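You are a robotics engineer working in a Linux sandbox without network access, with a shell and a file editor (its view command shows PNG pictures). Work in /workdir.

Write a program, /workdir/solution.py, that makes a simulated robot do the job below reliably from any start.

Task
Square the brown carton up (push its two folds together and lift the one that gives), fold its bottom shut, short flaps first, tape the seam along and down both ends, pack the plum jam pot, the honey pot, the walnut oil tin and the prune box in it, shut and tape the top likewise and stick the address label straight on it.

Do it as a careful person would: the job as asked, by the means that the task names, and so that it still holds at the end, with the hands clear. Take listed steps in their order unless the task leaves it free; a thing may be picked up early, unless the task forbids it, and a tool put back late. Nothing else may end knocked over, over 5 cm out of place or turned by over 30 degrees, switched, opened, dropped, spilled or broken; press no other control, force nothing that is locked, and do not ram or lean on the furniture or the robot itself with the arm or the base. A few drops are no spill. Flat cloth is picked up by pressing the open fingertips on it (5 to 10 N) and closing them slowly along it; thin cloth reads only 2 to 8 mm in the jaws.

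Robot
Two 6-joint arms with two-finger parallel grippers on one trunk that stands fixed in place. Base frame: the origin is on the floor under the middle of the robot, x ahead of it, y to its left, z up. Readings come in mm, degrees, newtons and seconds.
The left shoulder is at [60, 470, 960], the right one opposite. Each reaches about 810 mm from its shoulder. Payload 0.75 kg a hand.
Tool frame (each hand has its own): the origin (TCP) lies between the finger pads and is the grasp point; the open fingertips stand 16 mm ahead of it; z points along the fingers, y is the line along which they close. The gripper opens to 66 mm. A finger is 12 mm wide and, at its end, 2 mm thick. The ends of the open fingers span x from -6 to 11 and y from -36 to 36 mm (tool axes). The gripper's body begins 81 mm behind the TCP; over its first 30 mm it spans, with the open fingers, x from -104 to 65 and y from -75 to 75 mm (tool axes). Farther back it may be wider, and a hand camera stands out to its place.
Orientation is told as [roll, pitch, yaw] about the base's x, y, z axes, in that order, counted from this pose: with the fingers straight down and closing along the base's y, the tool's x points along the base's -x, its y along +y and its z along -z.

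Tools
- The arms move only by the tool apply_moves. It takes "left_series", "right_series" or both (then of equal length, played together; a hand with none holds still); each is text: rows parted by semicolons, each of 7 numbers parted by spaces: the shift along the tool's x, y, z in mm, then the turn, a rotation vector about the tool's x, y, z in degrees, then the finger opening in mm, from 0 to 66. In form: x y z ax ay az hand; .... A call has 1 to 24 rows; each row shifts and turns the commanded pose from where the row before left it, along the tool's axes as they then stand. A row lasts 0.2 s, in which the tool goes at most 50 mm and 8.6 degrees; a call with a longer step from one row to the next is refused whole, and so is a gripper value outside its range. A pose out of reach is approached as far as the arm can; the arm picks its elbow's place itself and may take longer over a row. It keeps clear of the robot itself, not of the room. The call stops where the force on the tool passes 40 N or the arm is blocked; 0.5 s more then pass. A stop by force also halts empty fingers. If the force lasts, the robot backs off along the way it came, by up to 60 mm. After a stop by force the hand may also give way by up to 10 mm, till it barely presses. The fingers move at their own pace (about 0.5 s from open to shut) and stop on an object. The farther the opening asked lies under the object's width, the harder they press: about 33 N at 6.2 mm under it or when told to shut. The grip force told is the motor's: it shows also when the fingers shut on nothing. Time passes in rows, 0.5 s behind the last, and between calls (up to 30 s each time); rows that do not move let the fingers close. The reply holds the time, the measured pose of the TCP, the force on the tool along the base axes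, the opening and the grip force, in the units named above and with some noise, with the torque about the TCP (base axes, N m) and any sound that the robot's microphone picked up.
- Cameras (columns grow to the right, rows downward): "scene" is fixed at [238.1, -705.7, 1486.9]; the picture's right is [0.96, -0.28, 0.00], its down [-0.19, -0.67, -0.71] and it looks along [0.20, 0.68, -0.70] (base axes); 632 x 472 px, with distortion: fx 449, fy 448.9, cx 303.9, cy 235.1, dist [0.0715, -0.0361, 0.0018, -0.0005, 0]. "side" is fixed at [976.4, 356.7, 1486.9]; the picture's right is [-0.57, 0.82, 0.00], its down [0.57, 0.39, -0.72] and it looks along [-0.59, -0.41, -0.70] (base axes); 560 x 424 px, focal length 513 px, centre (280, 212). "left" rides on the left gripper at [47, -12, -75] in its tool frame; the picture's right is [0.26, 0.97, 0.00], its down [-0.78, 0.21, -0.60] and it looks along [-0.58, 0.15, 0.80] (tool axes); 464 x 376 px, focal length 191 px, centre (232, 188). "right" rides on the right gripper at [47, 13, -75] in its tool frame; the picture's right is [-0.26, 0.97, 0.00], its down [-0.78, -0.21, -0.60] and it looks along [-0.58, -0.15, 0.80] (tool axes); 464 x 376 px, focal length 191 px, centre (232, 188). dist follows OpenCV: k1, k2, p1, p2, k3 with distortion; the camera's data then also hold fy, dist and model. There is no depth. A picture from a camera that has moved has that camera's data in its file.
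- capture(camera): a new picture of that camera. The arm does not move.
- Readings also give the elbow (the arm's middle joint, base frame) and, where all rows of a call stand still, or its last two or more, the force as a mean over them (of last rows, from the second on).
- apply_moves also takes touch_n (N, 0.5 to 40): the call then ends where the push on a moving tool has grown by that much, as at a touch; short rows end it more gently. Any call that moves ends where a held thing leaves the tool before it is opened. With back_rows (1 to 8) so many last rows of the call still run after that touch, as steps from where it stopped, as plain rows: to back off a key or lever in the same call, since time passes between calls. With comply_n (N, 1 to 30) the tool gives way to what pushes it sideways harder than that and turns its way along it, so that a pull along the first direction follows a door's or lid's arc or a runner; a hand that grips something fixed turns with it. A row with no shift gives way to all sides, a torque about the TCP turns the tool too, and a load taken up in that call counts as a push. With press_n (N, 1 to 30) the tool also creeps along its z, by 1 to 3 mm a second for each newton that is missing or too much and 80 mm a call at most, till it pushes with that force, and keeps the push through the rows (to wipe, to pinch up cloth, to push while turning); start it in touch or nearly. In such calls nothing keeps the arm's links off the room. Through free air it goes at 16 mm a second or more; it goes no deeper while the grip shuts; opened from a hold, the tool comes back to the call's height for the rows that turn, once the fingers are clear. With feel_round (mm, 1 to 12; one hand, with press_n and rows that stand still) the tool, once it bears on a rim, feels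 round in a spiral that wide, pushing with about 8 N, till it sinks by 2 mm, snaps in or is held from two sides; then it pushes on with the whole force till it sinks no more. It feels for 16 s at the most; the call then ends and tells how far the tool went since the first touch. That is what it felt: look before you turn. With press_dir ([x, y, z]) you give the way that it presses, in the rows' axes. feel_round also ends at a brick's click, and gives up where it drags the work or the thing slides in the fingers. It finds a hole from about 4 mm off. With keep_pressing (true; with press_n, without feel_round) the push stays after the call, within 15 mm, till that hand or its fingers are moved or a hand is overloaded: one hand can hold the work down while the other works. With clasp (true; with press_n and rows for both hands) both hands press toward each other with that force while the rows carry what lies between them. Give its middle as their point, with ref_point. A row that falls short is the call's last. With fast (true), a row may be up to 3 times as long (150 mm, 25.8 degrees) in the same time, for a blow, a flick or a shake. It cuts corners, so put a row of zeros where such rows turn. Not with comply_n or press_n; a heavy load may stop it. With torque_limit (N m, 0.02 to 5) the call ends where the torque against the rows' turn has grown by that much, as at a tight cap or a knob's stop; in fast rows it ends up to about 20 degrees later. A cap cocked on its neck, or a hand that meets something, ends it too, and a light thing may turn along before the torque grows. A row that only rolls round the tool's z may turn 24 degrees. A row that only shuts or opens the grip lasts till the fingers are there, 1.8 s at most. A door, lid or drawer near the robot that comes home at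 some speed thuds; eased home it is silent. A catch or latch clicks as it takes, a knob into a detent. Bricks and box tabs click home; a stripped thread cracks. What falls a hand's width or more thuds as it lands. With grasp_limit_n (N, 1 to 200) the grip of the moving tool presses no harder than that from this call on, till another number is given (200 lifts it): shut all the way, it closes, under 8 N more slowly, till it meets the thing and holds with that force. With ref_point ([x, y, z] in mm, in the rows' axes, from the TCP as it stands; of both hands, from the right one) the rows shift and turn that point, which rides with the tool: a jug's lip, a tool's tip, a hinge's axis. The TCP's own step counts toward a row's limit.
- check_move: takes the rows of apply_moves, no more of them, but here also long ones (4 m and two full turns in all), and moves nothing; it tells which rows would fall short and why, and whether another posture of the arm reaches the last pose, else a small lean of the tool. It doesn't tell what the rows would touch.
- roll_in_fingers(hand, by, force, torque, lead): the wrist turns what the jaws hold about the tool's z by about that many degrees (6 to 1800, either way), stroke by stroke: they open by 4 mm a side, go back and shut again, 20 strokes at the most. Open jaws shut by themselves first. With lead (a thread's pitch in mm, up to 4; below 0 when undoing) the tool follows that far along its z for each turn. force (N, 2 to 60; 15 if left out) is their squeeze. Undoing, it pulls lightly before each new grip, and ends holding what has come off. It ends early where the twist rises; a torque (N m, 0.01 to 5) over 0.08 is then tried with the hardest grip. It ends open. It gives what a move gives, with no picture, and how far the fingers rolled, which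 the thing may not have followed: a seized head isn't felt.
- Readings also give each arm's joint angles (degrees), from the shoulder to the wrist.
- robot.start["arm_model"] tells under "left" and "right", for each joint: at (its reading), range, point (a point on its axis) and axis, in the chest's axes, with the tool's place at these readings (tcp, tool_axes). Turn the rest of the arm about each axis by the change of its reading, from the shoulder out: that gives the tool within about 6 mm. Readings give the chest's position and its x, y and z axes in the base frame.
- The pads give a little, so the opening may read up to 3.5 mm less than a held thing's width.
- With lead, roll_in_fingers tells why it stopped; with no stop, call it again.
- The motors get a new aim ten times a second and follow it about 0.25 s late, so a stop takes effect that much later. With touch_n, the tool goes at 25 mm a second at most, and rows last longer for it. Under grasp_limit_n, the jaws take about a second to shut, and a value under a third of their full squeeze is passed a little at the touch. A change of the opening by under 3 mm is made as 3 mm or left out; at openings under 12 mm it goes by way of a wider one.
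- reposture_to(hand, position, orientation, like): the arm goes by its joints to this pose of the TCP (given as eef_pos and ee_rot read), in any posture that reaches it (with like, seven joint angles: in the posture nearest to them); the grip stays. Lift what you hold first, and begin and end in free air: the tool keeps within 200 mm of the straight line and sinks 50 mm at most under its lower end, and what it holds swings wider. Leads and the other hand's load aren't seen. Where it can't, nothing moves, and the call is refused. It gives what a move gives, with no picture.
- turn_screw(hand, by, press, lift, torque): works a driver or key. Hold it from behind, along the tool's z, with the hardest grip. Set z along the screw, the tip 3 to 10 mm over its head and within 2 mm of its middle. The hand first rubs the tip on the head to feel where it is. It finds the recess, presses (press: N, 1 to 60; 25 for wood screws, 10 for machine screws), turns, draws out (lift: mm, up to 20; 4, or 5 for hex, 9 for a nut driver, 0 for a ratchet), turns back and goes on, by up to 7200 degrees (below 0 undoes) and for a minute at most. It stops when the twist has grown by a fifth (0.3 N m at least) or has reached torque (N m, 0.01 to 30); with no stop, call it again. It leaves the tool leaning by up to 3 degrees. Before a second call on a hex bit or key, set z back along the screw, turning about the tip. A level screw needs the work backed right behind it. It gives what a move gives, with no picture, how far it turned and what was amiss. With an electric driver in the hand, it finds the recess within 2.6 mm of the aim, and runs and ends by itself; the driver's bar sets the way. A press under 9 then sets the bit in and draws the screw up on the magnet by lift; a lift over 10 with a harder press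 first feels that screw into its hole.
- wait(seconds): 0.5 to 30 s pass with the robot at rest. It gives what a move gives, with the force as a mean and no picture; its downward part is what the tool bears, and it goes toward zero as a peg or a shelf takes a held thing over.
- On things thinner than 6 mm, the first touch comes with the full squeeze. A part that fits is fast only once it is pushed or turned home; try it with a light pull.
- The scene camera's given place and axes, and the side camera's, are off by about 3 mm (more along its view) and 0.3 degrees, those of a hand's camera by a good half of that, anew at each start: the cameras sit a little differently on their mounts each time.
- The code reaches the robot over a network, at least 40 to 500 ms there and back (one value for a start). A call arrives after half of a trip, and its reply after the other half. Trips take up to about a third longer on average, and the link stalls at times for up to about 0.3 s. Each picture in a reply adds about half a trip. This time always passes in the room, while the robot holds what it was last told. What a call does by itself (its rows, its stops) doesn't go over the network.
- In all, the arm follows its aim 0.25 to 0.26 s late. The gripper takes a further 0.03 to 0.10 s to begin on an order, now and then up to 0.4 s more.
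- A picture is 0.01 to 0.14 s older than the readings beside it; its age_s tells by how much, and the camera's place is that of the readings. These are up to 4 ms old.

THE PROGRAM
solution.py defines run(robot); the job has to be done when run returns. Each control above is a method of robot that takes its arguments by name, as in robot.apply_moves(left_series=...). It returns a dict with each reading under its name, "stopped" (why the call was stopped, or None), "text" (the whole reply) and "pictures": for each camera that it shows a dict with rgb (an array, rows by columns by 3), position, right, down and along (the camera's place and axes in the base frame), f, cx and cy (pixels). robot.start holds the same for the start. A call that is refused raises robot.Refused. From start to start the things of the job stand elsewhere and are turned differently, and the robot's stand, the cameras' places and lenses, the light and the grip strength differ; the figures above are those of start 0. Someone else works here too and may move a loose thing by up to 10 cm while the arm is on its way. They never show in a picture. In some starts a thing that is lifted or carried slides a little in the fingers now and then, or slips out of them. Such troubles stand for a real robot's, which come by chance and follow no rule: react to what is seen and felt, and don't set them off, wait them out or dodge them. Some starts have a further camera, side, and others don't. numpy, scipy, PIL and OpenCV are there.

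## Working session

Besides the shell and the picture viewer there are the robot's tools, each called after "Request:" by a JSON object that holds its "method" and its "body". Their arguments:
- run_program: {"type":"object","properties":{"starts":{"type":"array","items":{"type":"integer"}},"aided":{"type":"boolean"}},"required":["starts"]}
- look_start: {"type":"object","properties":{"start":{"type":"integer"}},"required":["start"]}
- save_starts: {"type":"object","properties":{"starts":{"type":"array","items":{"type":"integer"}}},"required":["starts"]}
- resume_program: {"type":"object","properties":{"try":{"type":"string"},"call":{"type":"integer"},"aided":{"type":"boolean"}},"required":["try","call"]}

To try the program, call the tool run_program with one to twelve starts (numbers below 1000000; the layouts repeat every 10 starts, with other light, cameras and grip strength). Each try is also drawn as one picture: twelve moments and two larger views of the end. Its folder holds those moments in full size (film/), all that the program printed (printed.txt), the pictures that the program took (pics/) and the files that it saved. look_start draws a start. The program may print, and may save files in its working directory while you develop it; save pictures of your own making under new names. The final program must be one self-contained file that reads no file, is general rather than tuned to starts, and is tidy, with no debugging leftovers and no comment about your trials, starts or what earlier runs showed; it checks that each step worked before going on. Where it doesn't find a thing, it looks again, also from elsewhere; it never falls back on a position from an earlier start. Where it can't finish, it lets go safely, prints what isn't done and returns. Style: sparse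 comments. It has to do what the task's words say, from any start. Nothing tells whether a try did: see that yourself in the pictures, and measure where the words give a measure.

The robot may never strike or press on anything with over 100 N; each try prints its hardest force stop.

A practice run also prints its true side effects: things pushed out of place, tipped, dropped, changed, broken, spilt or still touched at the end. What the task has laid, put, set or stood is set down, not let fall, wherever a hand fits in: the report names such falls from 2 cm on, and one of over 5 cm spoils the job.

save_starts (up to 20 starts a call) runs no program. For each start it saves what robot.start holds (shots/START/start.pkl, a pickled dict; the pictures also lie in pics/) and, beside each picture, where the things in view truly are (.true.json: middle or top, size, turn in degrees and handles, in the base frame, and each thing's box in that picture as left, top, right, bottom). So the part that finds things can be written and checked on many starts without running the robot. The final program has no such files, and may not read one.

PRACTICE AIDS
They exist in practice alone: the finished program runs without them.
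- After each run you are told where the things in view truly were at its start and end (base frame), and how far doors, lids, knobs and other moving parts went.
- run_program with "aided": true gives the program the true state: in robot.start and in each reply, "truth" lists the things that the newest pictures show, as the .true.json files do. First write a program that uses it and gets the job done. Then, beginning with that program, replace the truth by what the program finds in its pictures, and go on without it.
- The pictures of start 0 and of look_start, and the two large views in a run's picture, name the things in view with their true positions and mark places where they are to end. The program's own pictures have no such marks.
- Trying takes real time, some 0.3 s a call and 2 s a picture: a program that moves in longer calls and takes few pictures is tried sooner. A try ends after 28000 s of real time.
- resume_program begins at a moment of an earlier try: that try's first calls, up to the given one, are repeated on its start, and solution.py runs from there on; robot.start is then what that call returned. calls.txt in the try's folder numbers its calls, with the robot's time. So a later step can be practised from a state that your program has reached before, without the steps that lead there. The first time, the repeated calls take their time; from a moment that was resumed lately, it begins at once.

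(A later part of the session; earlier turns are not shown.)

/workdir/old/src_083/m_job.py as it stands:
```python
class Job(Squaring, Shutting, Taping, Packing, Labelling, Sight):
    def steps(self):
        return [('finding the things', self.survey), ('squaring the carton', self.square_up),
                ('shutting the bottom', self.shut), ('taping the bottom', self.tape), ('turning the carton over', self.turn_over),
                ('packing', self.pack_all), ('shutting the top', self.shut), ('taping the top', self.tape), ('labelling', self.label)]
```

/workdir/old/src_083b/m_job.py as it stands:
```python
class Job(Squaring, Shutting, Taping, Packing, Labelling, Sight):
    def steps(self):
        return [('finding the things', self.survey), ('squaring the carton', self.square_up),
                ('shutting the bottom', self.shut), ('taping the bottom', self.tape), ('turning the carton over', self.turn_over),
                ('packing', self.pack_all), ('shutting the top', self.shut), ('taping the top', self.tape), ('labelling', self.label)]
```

```bash
cd /workdir; cat src/g_square.py src/h_shut.py
```

```text
BACK, FRONT = ('back', BOTTOM), ('front', BOTTOM)
CREASE = Pose(-HEIGHT / 2 * Z, axes(Y, x=Z))
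OPENING_PLACE = Pose((420, 25, TABLE + 2))
SQUEEZING_PLACE = Pose((420, -30, TABLE), rot_z(43))
STATIONS = {BOTTOM: Pose((378, 40, TABLE), rot_z(45)), TOP: Pose((397, 28, TABLE), rot_z(52))}


def at_tip(point, R):
    return Pose.placing(TIP, point, R)


def slanted(azimuth, elevation):
    return axes(heading(azimuth, elevation), x=-Z)


class Squaring:
    """Opens the flat carton and leaves it square at the station, bottom up."""

    @property
    def crease(self):
        """Frame of the lying carton's lowest bottom crease: x toward its top, y toward its left fold."""
        return self.carton.wall('front') @ CREASE

    def lying(self, crease, shear, fold):
        carton = self.carton.but(shear=shear, folds={BACK: fold})
        return carton.but(crease @ (carton.wall('front') @ CREASE).inv @ carton.pose)

    def standing(self, place, shear, back, front=0.0, gap=0.0):
        return Carton(place @ Pose(R=rot_x(180)), shear, {BACK: back, FRONT: front}).resting(gap)

    def holds_card(self, arm):
        return 1.2 < arm.width < 5.5

    def take_flap(self, arm, grasp, grip=36):
        """Grips the flap that `grasp` tells for a carton."""
        for _ in range(3):
            self.come_to(lambda: {arm: (grip, [grasp(self.carton).ahead(-60), grasp(self.carton)])})
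            self.lead({arm: [grasp(self.carton).ahead(-back) for back in (52, 40, 18)]}, speed=12)
            self.settle({arm: grasp(self.carton)}, tolerance=3, tries=2)
            self.set_grip(arm, 0)
            if self.holds_card(arm):
                return
            self.let_go(arm)
        raise Failure(f'the {arm.name} hand cannot grip the flap')

    def let_go(self, *arms):
        self.follow({arm: (arm.aim, 40, 0 * Z) for arm in arms}, rest=2)
        self.follow({arm: arm.aim.ahead(-60) for arm in arms}, speed=12)

    def hold_flat(self):
        """Presses a left fingertip on the carton, after sliding it to where there is room to open it."""
        left = self.left
        spot = lambda crease, up: at_tip(crease @ vec(62, -88, 9 + up), axes(heading(-60, -48), x=heading(210)))
        self.come_to(lambda: {left: (0, [spot(self.crease, 70), spot(self.crease, 0), spot(OPENING_PLACE, 0)])})
        start = self.crease
        self.lead({left: [spot(start, 40), spot(start, 12), (spot(start, 2), 0, -3 * Z), (spot(start, 0), 0, -6 * Z)]})
        goal = Pose(OPENING_PLACE.p, start.R)
        if start.gap(goal)[0] > 15:
            self.lead({left: [spot(each, 0) for each in dense([start, goal], 15)[1:]]}, free=Z, limit=25)
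            self.carton = self.lying(goal, self.carton.shear, 0)
        self.press({left: -10 * Z}, rest=1)
        self.look()

    def catch_flap(self, height):
        """Slides the right hand's lower finger under the upper bottom flap, lifts it and grips it."""
        left, right = self.left, self.right
        finger = lambda out, up: self.crease @ Pose.placing(TIP + 34 * Y, vec(-out, -127, up), rot_y(38) @ axes(X, x=-Y))
        under = lambda angle, radius: finger(radius * cosd(angle), 6 + radius * sind(angle))
        self.approach(right, OPEN, [finger(95, 70), finger(88, height), under(36, 42)])
        self.lead({right: [finger(92, 25), finger(90, 10)]}, speed=15)
        self.settle({right: finger(87, height)})
        self.move(right, right.aim + 20 * self.crease.R[:, 0], speed=4, rest=2)
        anchor = Pose((*left.pose.p[:2], left.aim.p[2]), left.aim.R), 0, self.crease.R @ vec(-2.5, 0, -10)
        arc = [under(*each) for each in ((4, 68), (10, 64), (20, 61), (30, 58), (38, 55), (40, 48), (40, 44))]
        self.lead({left: [anchor] * len(arc), right: arc}, free=Z)
        self.move(right, [(right.aim @ Pose((0, 31 * k, 0)), OPEN * (1 - k)) for k in (0.25, 0.5, 0.75, 1)], speed=4, rest=3)
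        return self.holds_card(right)

    def raise_flap(self):
        """Leaves the upper bottom flap standing up, as a handle."""
        left, right = self.left, self.right
        self.hold_flat()
        for height in (2, 0.5, 3.5, 2):
            if self.catch_flap(height):
                break
            self.let_go(right)
            self.look()
        else:
            raise Failure('no finger gets under the flap')
        self.move(left, [(left.aim + 25 * Z, 0, 0 * Z), left.aim + vec(-20, 120, 120)], speed=15)
        self.look(self.carton.but(folds={BACK: -38}))
        along, _, radius = self.carton.flap(*BACK).inv @ (right.pose @ TIP)
        bent = lambda fold, push: (self.lying(OPENING_PLACE, 2, fold).grasp(*BACK, along, radius, -1), 0, -push * Z)
        self.lead({right: [bent(*each) for each in ((-45, 0), (-60, 2), (-75, 4), (-90, 5), (-98, 5), (-75, 2), (-55, 0), (-48, 0))]})
        self.let_go(right)
        self.look(self.lying(OPENING_PLACE, 2, -46))
        self.review(BACK)
        return self.carton.folds[BACK] < -25

    def by_back_flap(self, carton):
        return carton.grasp(*BACK, -62, 44, -1, -16)

    def by_front_flap(self, carton):
        return carton.grasp(*FRONT, -75, 44, 1, -18)

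    def onto_front_flap(self, carton):
        return self.by_front_flap(carton.but(folds={FRONT: min(carton.folds[FRONT], -12)}))

    def open_sleeve(self):
        """The left hand pins the side on the table; the right lifts the free fold and pushes it toward the other."""
        left, right = self.left, self.right
        self.take_flap(right, self.by_back_flap)
        self.lead({right: [self.by_back_flap(self.lying(OPENING_PLACE, 2, -50))] * 2})
        self.look(self.lying(OPENING_PLACE, 2, -50))
        crease = self.crease
        pin = lambda out, left_by, up, slope: crease @ at_tip(vec(-out, left_by - 68, up), axes(heading(-8, -slope), x=-Y))
        self.approach(left, 0, [pin(100, 60, 110, 48), pin(85, 10, 45, 45), pin(50, 0, 2, 41)])
        self.lead({left: [pin(85, 10, 45, 45), pin(62, 0, 20, 42), pin(50, 0, 8, 41), pin(50, 0, 8, 41)]}, speed=12)
        self.move(left, (left.aim - 6 * Z, 0, -15 * Z), rest=1)
        opened = lambda shear: self.by_back_flap(self.lying(crease, shear, -50))
        self.lead({right: [opened(shear) for shear in (6, 12, 20, 30, 40, 50, 62, 75, 88, 100, 112, 120, 120)]}, limit=25)
        self.move(right, [opened(shear) for shear in (105, 90, 78, 68)], speed=10, rest=1)
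        self.move(left, (pin(50, 0, 14, 41), 0, 0 * Z))
        self.lead({left: [pin(62, 0, 24, 44), pin(85, 0, 40, 48), pin(102, 5, 50, 50), pin(104, 80, 60, 50)]}, speed=12)
        self.look(self.lying(crease, 66, -50))
        self.travel(left, at_tip(vec(340, 260, 1020), slanted(-50, -60)))
        if self.holds_card(right) and self.look() and 45 < self.carton.shear < 110:
            return True
        self.let_go(right)
        self.look_again(*[self.lying(crease, shear, -46) for shear in (2, 20, 40, 66)])
        return False

    def stand_up(self):
        """Lifts the sleeve by its flap and stands it on its top flaps."""
        right, place = self.right, SQUEEZING_PLACE
        start, way = self.carton, []
        for share in np.linspace(0, 1, 13):
            tip, turn = 74 * share, (place.yaw - start.pose.yaw) * np.clip((share - 0.2) / 0.7, 0, 1)
            pose = Pose(start.pose.p + share * (place.p - start.pose.p), rot_z(turn) @ rot_y(tip) @ start.pose.R)
            way.append(start.but(pose, folds={BACK: -50 + 9 * (cosd(tip) - 1.4 * sind(tip))}).resting(18))
        self.move(right, [self.by_back_flap(carton) for carton in way], speed=15, rest=1)
        for fold in (-42, -32):
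            self.settle({right: self.by_back_flap(self.standing(place, start.shear, fold))}, tolerance=3, tries=2)
        stood = self.standing(place, start.shear + 4, -32)
        if not self.look(stood):
            self.look_again(stood)

    def carry(self, cartons, push=0.0, **options):
        """Moves both hands, on the long bottom flaps, through these states of the carton."""
        effort = lambda carton: push * max(0, carton.shear - 70) / 70 * carton.pose.R @ heading(90 - carton.shear)
        self.lead({self.left: [(self.by_front_flap(carton), 0, -effort(carton)) for carton in cartons],
                   self.right: [(self.by_back_flap(carton), 0, effort(carton)) for carton in cartons]}, speed=10, **options)

    def squeeze(self, peak):
        """Pushes the folds on past square, so that the creases spring back to it."""
        sheared = lambda shear: self.standing(SQUEEZING_PLACE, shear, -30, -22, 3)
        self.carry([sheared(shear) for shear in np.arange(peak, self.carton.shear, -10)[::-1]] + [sheared(peak)], 6)
        self.look(sheared(peak))
        self.carry([sheared(shear) for shear in (125, 110, 98, 90, 90)])

    def make_square(self, peak):
        for arm, grasp, grip in ((self.right, self.by_back_flap, 36), (self.left, self.onto_front_flap, 50)):
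            if not self.holds_card(arm):
                self.take_flap(arm, grasp, grip)
        self.squeeze(peak)
        self.carry([self.standing(SQUEEZING_PLACE, 90, fold, fold, 1) for fold in (-45, -60, -75, -75, -55, -40)])
        self.carry([self.standing(place, 90, -38, -38, 4) for place in dense([SQUEEZING_PLACE, STATIONS[BOTTOM]], 30)[1:]]
                   + [self.standing(STATIONS[BOTTOM], 90, -38, -38)] * 2)
        self.let_go(*self.arms)
        square = self.standing(STATIONS[BOTTOM], 88, -38, -38)
        if not self.look(square):
            self.look_again(square, square.but(shear=70))
        return self.carton.shear > 83

    def square_up(self):
        persist(self.raise_flap, 'the flap does not stay up', 2)
        persist(self.open_sleeve, 'the carton does not open')
        self.stand_up()
        require(any(self.make_square(peak) for peak in (142, 150)), 'the carton does not stay square')
class Shutting:
    """Folding the flaps of the carton's upper end. Places are given along the seam, toward the left arm, and up."""

    @property
    def top(self):
        return Pose(self.carton.pose.p + HEIGHT / 2 * Z, rot_z(self.carton.pose.yaw))

    @property
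    def end(self):
        return TOP if self.carton.pose.R[2, 2] > 0 else BOTTOM

    @property
    def short_flaps(self):
        return {self.left: 'left', self.right: 'right'}

    @property
    def long_flaps(self):
        return dict(zip(self.arms, LONG[::-self.end]))

    def fold_of(self, side):
        return self.carton.folds[side, self.end]

    def expect(self, fold, *sides, **others):
        """Looks whether these flaps have come to about this angle. Other flaps are taken to be at the angles given."""
        self.look(self.carton.but(folds={(side, self.end): angle for side, angle in (dict.fromkeys(sides, fold) | others).items()}))
        self.review(*[(side, self.end) for side in sides])
        return all(abs(self.fold_of(side) - fold) < 22 for side in sides)

    def beside(self, side, R, inward, up, along=0.0, finger=0.0):
        """Tool pose with the inner fingertip at this place from the middle of a crease."""
        hinge = self.carton.hinge(side, self.end)
        point = TIP + Y * np.sign(hinge.R[:, 1] @ R[:, 1]) * finger
        return Pose.placing(point, hinge @ vec(along, inward, up), R)

    def folding(self, side, R, angle, radius, along=0.0, grip=OPEN, sense=1, share=1.0):
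        """Waypoint at which a fingertip holds a flap at this angle, from outside (sense 1) or from inside."""
        normal = sense * vec(0, cosd(angle), -sind(angle))
        _, inward, up = radius * vec(0, sind(angle), cosd(angle)) - (4 if grip else 7) * normal
        torque = (5.8 if side in SHORT else 9.0) * (12 + 0.33 * abs(angle))
        push = self.carton.hinge(side, self.end).R @ normal * share * torque / radius
        return self.beside(side, R, inward, up, along, grip / 2), grip, push

    def over_flap(self, side, tilt, lean=0.0, roll=1):
        return self.carton.hinge(side, self.end).R @ rot_y(lean) @ rot_x(tilt) @ axes(-Z, x=roll * X)

    def over_short_flap(self, arm):
        return self.over_flap('left', 13, 16) if arm is self.left else self.over_flap('right', 14)

    def over_long_flap(self, arm):
        return self.over_flap(self.long_flaps[arm], *((18, 0) if arm is self.left else (8, -28)), roll=-1)

    def spread(self, sides, turn, angle=-75):
        """Bends two opposite flaps outward, both at once so that the carton stays where it is."""
        near = lambda arm, inward, up: self.beside(sides[arm], turn(arm), inward, up, finger=OPEN / 2)
        bent = lambda arm, k, share=1.0: self.folding(sides[arm], turn(arm), k, 55, sense=-1, share=share)
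        self.come_to(lambda: {arm: (OPEN, [near(arm, 33, 110), near(arm, 30, 55), bent(arm, angle)[0]]) for arm in self.arms})
        self.follow({arm: [near(arm, 33, 105), near(arm, 30, 62)] for arm in self.arms}, speed=15)
        self.lead({arm: [near(arm, 25, 55), near(arm, 12, 55)] for arm in self.arms})
        self.lead({arm: [bent(arm, k) for k in np.linspace(0, angle, 7)] for arm in self.arms}, limit=25)
        self.follow({arm: [bent(arm, angle + 25, 0), near(arm, -15, 110)] for arm in self.arms}, speed=12)
        return self.expect(angle / 2, *sides.values())

    def spread_flaps(self):
        """Makes room for the hand that packs."""
        self.centre()
        persist(lambda: self.spread(self.short_flaps, self.over_short_flap), 'the short flaps do not stay open')
        persist(lambda: self.spread(self.long_flaps, self.over_long_flap), 'the long flaps do not stay open')

    def fold_short_flaps(self, angle=113):
        sides, turn = self.short_flaps, self.over_short_flap
        near = lambda arm, inward, up: self.beside(sides[arm], turn(arm), inward, up, finger=OPEN / 2)
        bent = lambda arm, k, share=1.0: self.folding(sides[arm], turn(arm), k, 52, share=share)
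        out = FLAP * sind(min(0, *map(self.fold_of, SHORT))) - 26
        self.come_to(lambda: {arm: (OPEN, [near(arm, out, 95), near(arm, out, 50), bent(arm, angle)[0]]) for arm in self.arms})
        self.lead({arm: [near(arm, out, 85), near(arm, out, 58)] + [near(arm, k, 51) for k in np.arange(out + 8, -15, 19)]
                   for arm in self.arms})
        self.lead({arm: [bent(arm, k) for k in (-3, 15, 35, 60, 85, 100, angle)] for arm in self.arms}, limit=20)
        self.follow({arm: [bent(arm, 90, 0.3), bent(arm, 60, 0), near(arm, 35, 100)] for arm in self.arms}, speed=10)
        return self.expect(61, *SHORT)

    def closing(self, arm, angle, share=1.0):
        """Waypoint of a shut hand that folds its long flap."""
        turn, along = (slanted(-70, -32), 40) if arm is self.left else (slanted(55, -30), -20)
        radius = np.interp(angle, (-30, 20, 48, 88), (54, 60, 60, 50))
        return self.folding(self.long_flaps[arm], self.top.R @ turn, angle, radius, along, 0, share=share)

    def come_behind(self, arm):
        """Brings a shut hand to the outside of its long flap."""
        side, touch = self.long_flaps[arm], self.closing(arm, 0)[0]
        near = lambda out, up: touch + self.carton.hinge(side, self.end).R @ vec(0, FLAP * sind(min(0, self.fold_of(side))) - out, up)
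        self.approach(arm, 0, [near(31, 4), near(7, -9), touch, self.closing(arm, 88)[0]])
        self.lead({arm: near(19, -6)})
        self.settle({arm: near(7, -9)}, tolerance=3, tries=3)

    def arc(self, arm, angles):
        return [self.closing(arm, angle) for angle in angles if angle > min(-1, self.fold_of(self.long_flaps[arm]))]

    def anchoring(self, along, up):
        """Pose in which the right hand's pads, which alone grip card, bear on its half of the top."""
        return self.top @ at_tip(vec(along, -30, up), axes(heading(55, -42), x=heading(145)))

    def holding(self, across, up, grip, push):
        """Waypoint of the right hand over the far end of the seam."""
        return self.top @ at_tip(vec(66, across, up), slanted(40, -36)), grip, -push * Z

    def fold_first_flap(self):
        """The left hand lies across both short flaps till the right hand's long flap covers them."""
        left, right, side = self.left, self.right, self.long_flaps[self.right]
        bar = lambda up, push, along=-58: (self.top @ at_tip(vec(along, 48, up), axes(heading(180, -38), x=-Y)), 0, -push * Z)
        self.come_behind(right)
        self.approach(left, 0, [bar(95, 0)[0], bar(-9, 0)[0]])
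        self.look()
        self.lead({left: [bar(66, 0), bar(46, 0), bar(26, 2), bar(8, 4), bar(-5, 7), bar(-9, 9)]})
        self.lead({right: self.arc(right, (-30, -15, 0))}, limit=25, free=Z)
        self.lead({right: self.arc(right, (12, 24, 36, 48))}, limit=25)
        caught = self.expect(48, side, left=90, right=90)
        self.move(left, [bar(22, 0), bar(95, 0, -40)], speed=12)
        if not caught:
            return False
        self.lead({right: self.arc(right, (60, 75, 88)) + [self.closing(right, 90, 1.5)]}, limit=25)
        return self.expect(90, side)

    def fold_second_flap(self):
        left, right = self.left, self.right
        anchor = self.anchoring(-20, 4)
        self.move(right, (anchor, 0, -9 * Z))
        self.come_behind(left)
        arc = self.arc(left, (-30, -15, 0, 12, 24, 36, 48, 60, 75, 88)) + [self.closing(left, 90, 1.5)]
        self.lead({right: [(anchor, 0, -9 * Z - push * (1, 1, 0)) for _, _, push in arc], left: arc}, limit=25, free=Z)
        if self.expect(90, self.long_flaps[left]):
            return True
        self.back_off(left)
        return False

    def hold_seam(self):
        """The right hand takes both long flaps over."""
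        left, right = self.left, self.right
        self.move(right, self.closing(right, 88, 0.6))
        self.lead({right: [self.holding(-28, 13, 0, 3), self.holding(-26, 14, OPEN, 3), self.holding(-10, 14, OPEN, 3),
                           self.holding(0, 13, OPEN, 3), self.holding(0, 7, OPEN, 12)]})
        self.press({right: -20 * Z}, rest=1)
        self.move(left, [(left.aim + 30 * Z, 0, 0 * Z), left.aim.ahead(-60) + 50 * Z], speed=15)
        return self.expect(90, *LONG)

    def fold_long_flaps(self):
        if self.fold_first_flap() and (self.fold_second_flap() or self.fold_second_flap()) and self.hold_seam():
            return True
        for arm in self.arms:
            self.back_off(arm)
        sprung = {(side, self.end): min(self.fold_of(side), 60 if side in SHORT else 48) for side in LONG + SHORT}
        self.look_again(self.carton.but(folds=sprung))
        self.review(*sprung)
        self.centre()
        return False

    def shut(self):
        self.centre()
        persist(self.fold_short_flaps, 'the short flaps do not fold')
        persist(self.fold_long_flaps, 'the long flaps do not fold')
```

```bash
cd /workdir; cat src/i_tape.py src/j_turn.py
```

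```text
GUN_WEIGHT = 4.5
USUAL_HOLD = Pose((183, 33.5, 2), rot_y(-41) @ rot_z(180))


def tape_shown(views, face):
    """By how much the middle of a face is more orange than its sides, in each picture that shows it."""
    patches = face @ (block((-8, 8), (-12, 12), (0, 0), step=3) + np.outer((0, 45, -45), Y)[:, None])
    for view in views:
        seen = view.sample(view.image, patches)
        chroma, free = sum(tones(seen)[1:]), seen[..., 3] > 250
        if unit(view.pose.p - face.p) @ face.R[:, 2] > 0.2 and free[0].mean() > 0.3 and free[1:].mean() > 0.15:
            yield np.median(chroma[0][free[0]]) - np.median(chroma[1:][free[1:]])


class Taping:
    gun_home = None

    def gun_routes(self, gun):
        grasps = [gun @ Pose((182, 33.5, -1), rot_x(-lean) @ rot_y(-slant) @ rot_z(180))
                  for slant in (36, 29, 22) for lean in (18, 15, 21, 12, 24, 9)]
        grasp = self.roomy(self.left, grasps, 22)[0]
        return [[grasp.ahead(-60) + 20 * Z, grasp]]

    def holds_gun(self):
        return 15 < self.left.width < 28

    def check_hold(self):
        """Sees how the gun lies in the fingers."""
        left, last = self.left, self.hold
        require(self.holds_gun(), 'the tape gun has slipped out of the hand')
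        hold = lambda values: Pose(vec(last.p[0], *USUAL_HOLD.p[1:]) + values[[1, 5, 2]],
                                   rot_z(values[4]) @ rot_x(values[3]) @ rot_y(values[0]) @ last.R)
        shape = lambda values: THINGS['tape gun'].at(left.pose @ hold(values).inv)
        match = Match([self.view('left', with_load=True)], shape, (8, 4, 2, 3, 1.5, 1), slack=0.3).fit([(0,), (14,), (-14,)])
        if match.quality > 0.45:
            self.hold = Pose(hold(match.values).p, rot_y(match.values[0]) @ last.R)
        left.load, left.push_at = self.hold.inv @ GUN, self.hold.inv.p

    def drop_grip(self):
        left = self.left
        self.move(left, (left.aim + left.lag, 45, 0 * Z), rest=3)
        left.unload()
        self.move(left, [left.aim.ahead(-30), left.aim.ahead(-60) + 30 * Z], speed=12)

    def take_gun(self):
        left = self.left
        left.grip = 44
        self.find('tape gun')
        grasp = self.close_in(left, 'tape gun', self.gun_routes, wrist=1)[1]
        self.gun_home = self.gun_home or self.places['tape gun']
        self.move(left, [grasp.ahead(-45), grasp.ahead(-15)], speed=12)
        self.settle({left: grasp}, tolerance=2)
        self.set_grip(left, 0)
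        self.hold = USUAL_HOLD
        if self.holds_gun():
            left.load = self.hold.inv @ GUN
            inward = (left.shoulder - grasp.p) * vec(1, 1, 0)
            drawn = lambda reach, up: grasp + unit(inward) * max(0, norm(inward) - reach) + up * Z
            # The shoulder cannot lift the gun at full stretch.
            self.move(left, [(drawn(615, 8), 0, Z), (drawn(604, 35), 0, GUN_WEIGHT * Z), drawn(598, 80), drawn(560, 200)], speed=10)
        if not self.holds_gun():
            self.drop_grip()
        return self.holds_gun()

    def rolling(self, along, up, slope, forward=0.0, upward=0.0):
        """Waypoint with the roller's axle at this place by the seam and the gun's handle rising at this slope."""
        gun = self.top @ Pose((along, 0, up + 2), rot_x(90) @ rot_z(slope))
        return gun @ self.hold, 0, self.top.R @ vec(forward, 0, GUN_WEIGHT + upward)

    def roll(self, *stations, give=None):
        """Along the direction `give` the aim stays with the roller, so that it bears with the station's push alone."""
        left, roller = self.left, self.hold.inv.p
        for pose, *rest in (self.rolling(*station) for station in stations):
            if give is not None:
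                pose += give * np.clip((left.pose @ roller - pose @ roller) @ give, -22, 22)
                left.lag -= give * (left.lag @ give)
            self.lead({left: (pose, *rest)}, free=give)

    def tape_near_end(self):
        left, right, seam = self.left, self.right, self.top.R[:, 0]
        self.travel(left, [self.rolling(*station)[0] for station in
                           ((-150, -42, 95), (-124, 0, 90), (-110, 22, 85), (0, 12, 80), (110, 12, 60), (124, -40, 25))], wrist=1)
        self.check_hold()
        self.settle({left: self.rolling(-140, -47, 95)[0]}, tolerance=2.5)
        self.roll((-127, -47, 95), (-123, -47, 95, 3))
        self.roll((-124, -47, 95, 6), *[(-124, up, 95, 6.5, 2) for up in (-45, -33, -20, -8)], (-124, 1, 95, 5, 2), give=seam)
        self.roll((-122, 8, 94, 1, 2))
        self.check_hold()
        self.roll((-118, 17, 92, 1, 2), (-108, 20, 90, 1, 1), (-98, 14, 88, 1, -3))
        self.roll((-94, 12, 88, 2, -7), (-80, 12, 88, 2, -7), give=Z)
        self.check_hold()
        self.move(right, [(right.aim + 25 * Z, OPEN, 0 * Z), right.aim.ahead(-50) + vec(50, -60, 20)], speed=15)

    def tape_far_end(self):
        left, right, seam = self.left, self.right, self.top.R[:, 0]
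        self.approach(right, 0, [self.anchoring(-50, 50), self.anchoring(-50, 0)])
        self.look()
        self.check_hold()
        self.lead({right: [self.anchoring(-50, 22), (self.anchoring(-50, 6), 0, -4 * Z)]})
        self.press({right: -14 * Z})
        self.roll((98, 12, 60, 2, -6), (108, 12, 54, 2, -6), give=Z)
        self.roll((120, 13, 44, 2, -2), (129, 6, 35, 1, -1), (128, -6, 31, 0, -1))
        self.roll((124, -7, 30, -4), *[(124, up, 30, -7, -1) for up in (-8, -19, -31, -42)], give=seam)
        self.check_hold()
        self.move(left, [self.rolling(*station) for station in ((150, -42, 35), (185, -25, 42), (180, 55, 42))], speed=10)
        self.back_off(right)

    def run_tape(self):
        self.tape_near_end()
        self.roll(*[(along, 12, slope, 2, -7) for along, slope in ((-55, 85), (-28, 85), (0, 85), (30, 80), (60, 72), (85, 66))], give=Z)
        self.tape_far_end()

    def return_gun(self):
        left = self.left
        self.check_hold()
        places = [self.gun_home @ Pose(-shift * Y, rot_z(-turn)) @ Pose(self.hold.p, rot_x(-lean) @ self.hold.R)
                  for lean in range(6, 28, 3) for turn in (0, 3, 6) for shift in (0, 8, 16)]
        place = self.roomy(left, places, 16)[0]
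        self.travel(left, [place + 120 * Z, place], wrist=1)
        self.lead({left: [place + up * Z for up in (60, 30, 14, 6)]})
        self.move(left, (place + left.lag, 0, 0 * Z), rest=1)
        self.drop_grip()
        self.spot('tape gun', [self.view('left')]) or self.find('tape gun')

    def is_taped(self):
        """Looks at both ends and at the seam."""
        self.assume(self.carton.but(taped=(self.end,)))
        self.come_to_ends()
        faces = [Pose((along, 0, 2)) for along in (-80, 0, 80)] + [Pose((113.5 * sign, 0, -18), rot_y(90 * sign)) for sign in (1, -1)]
        shown = lambda: [max(tape_shown(self.pictures, self.top @ face), default=0) > 0.2 for face in faces]
        if not all(shown()[:3]):
            self.pictures.append(self.peer(self.left, self.top.p, 230))
        return all(shown())

    def press_seam(self):
        """Holds the carton for another strip of tape."""
        if self.expect(90, *LONG):
            self.approach(self.right, OPEN, [self.holding(0, up, OPEN, 0)[0] for up in (60, 5)])
            self.lead({self.right: [self.holding(0, 25, OPEN, 0), self.holding(0, 7, OPEN, 6)]})
            self.press({self.right: -20 * Z}, rest=1)
        else:
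            persist(self.fold_long_flaps, 'the long flaps do not fold')

    def tape(self):
        for attempt in range(3):
            if attempt:
                self.press_seam()
            persist(self.take_gun, 'the tape gun does not stay in the hand')
            try:
                self.run_tape()
            finally:
                self.return_gun()
            if self.is_taped():
                return
        raise Failure('the tape does not show along the seam and down both ends')
TURNING_PLACE = Pose((415, -25, TABLE), rot_z(66))
ROLLING_AXIS = Pose((420, -25, 925), rot_z(85))
CLASP_HEIGHT = 20.0


class Turning:
    """Moving the carton between both hands' fingertips. Tilted fingers may slip, so in the air they are level."""

    @property
    def footing(self):
        return Pose((*self.carton.pose.p[:2], TABLE), self.top.R)

    def clasping(self, place, roll, tilt, out=0.0, force=12.0):
        """Waypoints of both hands on the end walls of the carton, rolled by this much from bottom up."""
        frame = place @ Pose(R=rot_x(180 - roll))
        height = CLASP_HEIGHT - 10 * np.sign(tilt) * (1 - cosd(tilt))  # the hand pivots on the finger that touches
        return {arm: (at_tip(frame @ vec(sign * (113.5 + 10 * sind(abs(tilt)) + out), 0, height),
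                             frame.R @ axes(vec(-sign * cosd(tilt), 0, sind(tilt)), y=-Z)),
                      16, -sign * force * frame.R[:, 0]) for arm, sign in zip(self.arms, (1, -1))}

    def upright(self, end, place, up, tilt, *rest):
        """Such waypoints for the carton on, or this far over, a place on the table."""
        middle = place + (HEIGHT / 2 + (2 if end == TOP else FLAP) + up) * Z
        return self.clasping(middle, 90 + 90 * end, -end * tilt, *rest)

    @property
    def clasp_tilt(self):
        """Steep enough to clear the goods, and flat enough to clear spread flaps."""
        return 30 if min(map(self.fold_of, SHORT)) < -20 else 34 if self.end == BOTTOM else 38

    def together(self, steps):
        return {arm: [step[arm] for step in steps] for arm in self.arms}

    def bear(self, steps, speed=14.0, **options):
        """Moves the clasping hands in one go, aimed ahead by their present lag."""
        lags = {arm: arm.lag for arm in self.arms}
        self.follow({arm: [(pose + lags[arm], *rest) for pose, *rest in route] for arm, route in self.together(steps).items()},
                    speed=speed, **options)
        for arm in self.arms:
            arm.lag = lags[arm]
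        return norm(self.left.pose @ TIP - self.right.pose @ TIP) > 210

    def come_to_ends(self, way=()):
        first = lambda: self.upright(self.end, self.footing, 45 if self.clasp_tilt > 30 else 0, self.clasp_tilt, 24)
        self.come_to(lambda: {arm: (16, [step[arm][0] for step in (first(), *way)]) for arm in (self.right, self.left)})

    def clasp(self, way):
        self.come_to_ends(way)
        here = lambda up, *rest: self.upright(self.end, self.footing, up, self.clasp_tilt, *rest)
        self.lead(self.together([here(10 if self.clasp_tilt > 30 else 0, 16, 0)]), speed=15)
        self.settle({arm: pose for arm, (pose, *_) in here(0, 8).items()}, tolerance=2.5)
        self.lead(self.together([here(0, 0, 2), here(0)]))
        return here(-3 * self.end)

    def unclasp(self, place, tilt):
        self.bear([self.upright(self.end, place, -3, tilt, 0, 0), self.upright(self.end, place, 0, tilt, 18, 0)], speed=6)
        if self.clasp_tilt > 30:
            self.bear([self.upright(self.end, place, 70, tilt, 30, 0)])

    def moved_to(self, place):
        return self.carton.but(place @ self.footing.inv @ self.carton.pose)

    def is_at(self, place, distance, angle):
        return (np.array(place.gap(self.footing)) < (distance, angle)).all()

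    def centre(self):
        """Slides the carton back to its station if it has strayed."""
        station = STATIONS[self.end]
        for _ in range(2):
            if not self.is_at(station, 16, 7):
                there = self.upright(self.end, station, -3 * self.end, self.clasp_tilt)
                self.bear([self.clasp([there]), there])
                self.unclasp(station, self.clasp_tilt)
                if not self.look(self.moved_to(station)):
                    self.look_again(self.carton)

    def roll_over(self):
        """One go at turning the carton from bottom up to top up. Returns whether the hands have kept it."""
        place = TURNING_PLACE
        drag = [self.upright(BOTTOM, place, 1, 33), self.upright(BOTTOM, place, 1, 10)]
        rolling = [self.clasping(ROLLING_AXIS - ROLLING_AXIS.R @ rot_x(180 - roll) @ (CLASP_HEIGHT * Z), roll, 0) for roll in range(0, 181, 15)]
        lowering = [self.upright(TOP, place, *each) for each in ((60, 6), (25, 13), (8, 14))]
        turned = self.carton.but(place @ Pose((HEIGHT / 2 + 2) * Z), folds={(side, TOP): 0.0 for side in LONG + SHORT})
        held = self.bear([self.clasp(drag + rolling + lowering), *drag])
        self.look(self.moved_to(place))
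        if not (held and self.is_at(place, 15, 8)):
            self.unclasp(place, 10)
            self.look_again(self.carton)
            return False
        if not (self.bear(rolling[:1]) and self.bear(rolling[1:]) and self.bear(lowering)):
            for arm in self.arms:
                self.back_off(arm)
            self.look_again(self.carton, turned)
            return False
        self.bear([self.upright(TOP, place, -3, 14)], speed=6, rest=1)
        self.assume(turned)
        self.bear([self.upright(TOP, each, -3, self.clasp_tilt) for each in (place, STATIONS[TOP])])
        self.unclasp(STATIONS[TOP], self.clasp_tilt)
        if not self.look(self.moved_to(STATIONS[TOP])):
            self.look_again(self.carton)
        return True

    def turn_over(self):
        persist(lambda: self.roll_over() or self.end == TOP, 'the carton slips out of the hands')
```

```bash
cd /workdir; cat src/k_pack.py src/l_label.py src/m_job.py
```

```text
# Where each thing goes, along and across the seam, and the turns and leans with which the hand fits in there.
SLOTS = {'plum jam pot': (5, -44, [(85, 18)]), 'honey pot': (5, 44, [(90, -13)]),
         'walnut oil tin': (70, 0, [(180, 14), (0, -13)]), 'prune box': (-62, 0, [(0, 14), (180, -11)])}


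class Packing:
    def within_reach(self, pose, reach):
        """The pose leaned toward the left shoulder by as much as the arm needs."""
        pivot = np.cross(Z, unit((self.left.shoulder - pose.p) * vec(1, 1, 0)))
        leaned = [pose.turned(angle * pivot, pose.p) for angle in range(0, 40, 2)]
        return next((each for each in leaned if norm(each.ahead(-self.left.hand).p - self.left.shoulder) < reach), leaned[-1])

    def over_slot(self, name, hold, up):
        return self.within_reach(self.footing @ Pose((*SLOTS[name][:2], 7)) @ hold + up * Z, 565 if up > 80 else 575)

    def picks(self, name, thing):
        """Poses that take the thing with room for the hand and the least tilt, each with its pose in the slot."""
        holds, tilts = {}, {}
        for tilt, (turn, lean) in itertools.product((0, 8, -8, 15, -15), SLOTS[name][2]):
            hold = Pose((GOODS[name][2] - 6) * Z, axes(vec(-sind(lean), 0, -cosd(lean)), x=X))
            for angle in self.footing.yaw + turn + np.arange(-120, 121, 20) if 'pot' in name else (thing.yaw, thing.yaw + 180):
                pick, placed_hold = Pose(thing.p, rot_z(angle)) @ hold.turned(tilt * X, hold.p), Pose(R=rot_z(turn)) @ hold
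                if self.left.can_follow(self.packing_route(name, pick, placed_hold)):
                    holds[pick], tilts[pick] = placed_hold, abs(tilt)
        picks = self.roomy(self.left, holds, 16, 120)
        return {pick: holds[pick] for pick in picks if tilts[pick] == tilts[picks[0]]}

    def packing_route(self, name, pick, hold):
        return [pick + 70 * Z, pick, pick + 190 * Z] + [self.over_slot(name, hold, up) for up in (175, 120, 0)]

    def holds_good(self, name):
        return abs(self.left.width - GOODS[name][1]) < 7

    def lower_in(self, name, hold):
        """Returns whether the thing has come down on the carton's floor."""
        left, over = self.left, lambda up: self.over_slot(name, hold, up)
        self.look()
        self.move(left, over(120), speed=25)
        self.lead({left: [over(up) for up in (90, 76, 74)]}, speed=15)
        self.lead({left: [over(up) for up in (45, 20)]}, speed=10)
        if left.pose.p[2] < over(38).p[2]:
            self.settle({left: over(1)}, tolerance=3)
        if left.pose.p[2] < over(14).p[2]:
            return True
        self.move(left, [left.aim + 40 * Z, over(120), over(175)], speed=15)
        return False

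    def pack(self, name):
        left, width, holds = self.left, GOODS[name][1], {}

        def routes(thing):
            holds.clear()
            holds.update(self.picks(name, thing))
            return [self.packing_route(name, *each) for each in holds.items()]

        left.grip = min(OPEN, width + 22)
        pick = self.close_in(left, name, routes)[1]
        hold = holds[min(holds, key=lambda each: each.gap(pick)[1])]
        self.lead({left: [pick + up * Z for up in (65, 45, 30, 12, 0)]})
        self.set_grip(left, 0)
        for waypoint in (pick + 25 * Z, [pick + 190 * Z, self.over_slot(name, hold, 175)]):
            if self.holds_good(name):
                self.move(left, waypoint, speed=25)
        if not self.holds_good(name):
            self.set_grip(left, OPEN)
            self.back_off(left)
            return False
        if not (self.lower_in(name, hold) or self.lower_in(name, hold)):
            self.move(left, [pick + 190 * Z, pick + 20 * Z])
            self.settle({left: pick})
            self.set_grip(left, OPEN)
            raise Failure(f'the {name} does not go down into the carton')
        self.set_grip(left, width + 9)
        self.move(left, [left.aim + 30 * Z] + [self.over_slot(name, hold, up) for up in (100, 150)], speed=15, rest=1)
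        self.look()
        return True

    def pack_all(self):
        self.spread_flaps()
        for name in GOODS:
            self.centre()
            self.travel(self.right, at_tip(vec(440, -190, 1010), slanted(100, -45)))
            persist(lambda: self.pack(name), f'the {name} does not stay in the hand')
PINCH = -43.0  # where along the label the fingertips hold it


def held_label(root, values):
    """The outline of a label that droops from the fingers, turned and shifted in them."""
    turn, bend, curl, along, across = values
    flat = THINGS['label'].edges
    flat = placed(Pose(R=rot_z(turn)) @ Pose((along - PINCH, across, 0)), flat[flat[:, 0, 0] > PINCH + 8])
    reach, side, _ = flat[:, 0].T
    edges = np.array([piece @ rot_y(bend + curl * x / 100).T for piece, x in zip(flat, reach)])
    chord = bend + curl * reach / 200
    edges[:, 0] = np.c_[reach * cosd(chord), side, -reach * sind(chord)]
    return placed(root, edges), []


class Labelling:
    @property
    def label_place(self):
        return self.top @ Pose((0, -32, 1))

    def pinching(self, label, along, up, slope):
        """Pose of the right hand at the near end of a label, fingers over and under it."""
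        return label @ at_tip(vec(along, 0, up), axes(heading(0, -slope), y=Z))

    def dabbing(self, along, up, across=0):
        return self.label_place @ at_tip(vec(along, across, up), slanted(-110, -45))

    def take_label(self):
        right = self.right
        right.grip = 24
        self.find('label')
        route = lambda label: [self.pinching(label, *each, 30) for each in ((-72, 60), (-68, 0), (PINCH, 0), (-50, 110))]
        self.close_in(right, 'label', lambda label: [route(label)], wrist=-1)
        label = self.note('label', self.places['label'])
        at = lambda along, up: self.pinching(label, along, up, 30)
        self.lead({right: [at(-72, 40), at(-70, 20), at(-68, 0)]})
        self.settle({right: at(-64, 0)})
        self.settle({right: at(PINCH, 0)}, tolerance=2)
        self.set_grip(right, 0)
        self.move(right, [at(-45, 10), at(-48, 25), at(-50, 50), at(-50, 110)], speed=8)

    def bring_label(self):
        """Holds the label over the carton. Returns how it lies in the fingers, or None if it is not there."""
        right = self.right
        right.load = block((-38, 38), (-40, 0), (16, 110))
        self.travel(right, [self.pinching(self.label_place, *each) for each in ((-40, 110, 10), (-40, 60, 10), (PINCH, 3, 26))], wrist=-1)
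        right.unload()
        self.come_to(lambda: {self.left: (30, [self.dabbing(60, 110, 90), self.dabbing(35, 0)])})
        root = right.pose @ Pose(TIP, axes(Y, x=Z))
        match = Match(self.pictures, lambda values: held_label(root, values), (5, 8, 12, 3, 2), 'white')
        turn, _, _, along, across = match.fit(itertools.product((0, -14, 14), (3,), (20, 45))).values
        return Pose(PINCH * X, rot_z(turn)) @ Pose((along - PINCH, across, 0)) if match.quality > 0.45 else None

    def lay_label(self, offset):
        """The label's far half is laid on the carton and pressed on before the fingers let go of its near end."""
        left, right, dab = self.left, self.right, self.dabbing
        at = lambda *place: self.pinching(self.label_place @ offset.inv, *place)
        self.lead({right: [at(*each) for each in ((-40, 70, 10), (-40, 50, 10), (-41, 35, 12), (-42, 20, 18), (-43, 8, 24), (-43, 5, 25))]}, rest=1)
        self.lead({left: [dab(45, 50, 20), dab(35, 20), (dab(35, 2), 30, -3 * Z)]})
        self.press({left: -8 * Z}, rest=1)
        self.move(right, (right.aim + 5 * Z, 14), rest=2)
        self.move(right, [at(-62, 12, 25), at(-80, 25, 25)], speed=5, rest=1)
        self.move(right, at(-130, 80, 25))
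        for along in (10, -15, -45, 50):
            self.move(left, [(left.aim + 20 * Z, 30, 0 * Z), dab(along, 18)])
            self.move(left, (dab(along, 0), 30, -8 * Z), rest=1)
        self.move(left, [(left.aim + 30 * Z, 30, 0 * Z), dab(0, 120, 40)])

    def check_label(self):
        for attempt in range(3):
            picture = self.peer(self.left, self.label_place.p, 220, attempt)
            self.look()
            match = THINGS['label'].refine([picture, *self.pictures], self.label_place + Z, (0, -15, 15), rise=2)
            if match.good:
                return require(match.pose.gap(self.label_place)[1] < 6, 'the label is stuck on askew')
        raise Failure('the label is not to be seen on the carton')

    def label(self):
        for attempt in range(3):
            self.take_label()
            offset = self.bring_label()
            if offset or not self.spot('label', self.views() + [self.peer(self.right, self.places['label'].p)]):
                break
        self.lay_label(offset or self.bring_label() or Pose())
        self.check_label()
class Job(Squaring, Shutting, Taping, Turning, Packing, Labelling, Sight):
    def steps(self):
        return [('find the things', self.survey), ('square the carton up', self.square_up),
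                ('shut the bottom', self.shut), ('tape the bottom', self.tape), ('turn the carton over', self.turn_over),
                ('pack the goods', self.pack_all), ('shut the top', self.shut), ('tape the top', self.tape),
                ('stick the label on', self.label)]

    def clear_hands(self):
        """Lets go of what the fingers still hold or press and takes the hands away."""
        for arm in self.arms:
            with contextlib.suppress(Failure):
                self.move(arm, (arm.aim, max(arm.grip, min(OPEN, arm.width + 14)), 0 * Z), rest=3)
                arm.unload()
                self.back_off(arm)


def run(robot):
    job = Job(robot)
    steps = job.steps()
    for number, (_, step) in enumerate(steps):
        try:
            step()
        except Failure as failure:
            job.clear_hands()
            print(f'Stopped because {failure}. Not done:', '; '.join(name for name, _ in steps[number:]))
            return
    job.clear_hands()
    print('The carton is packed, taped and labelled.')
```

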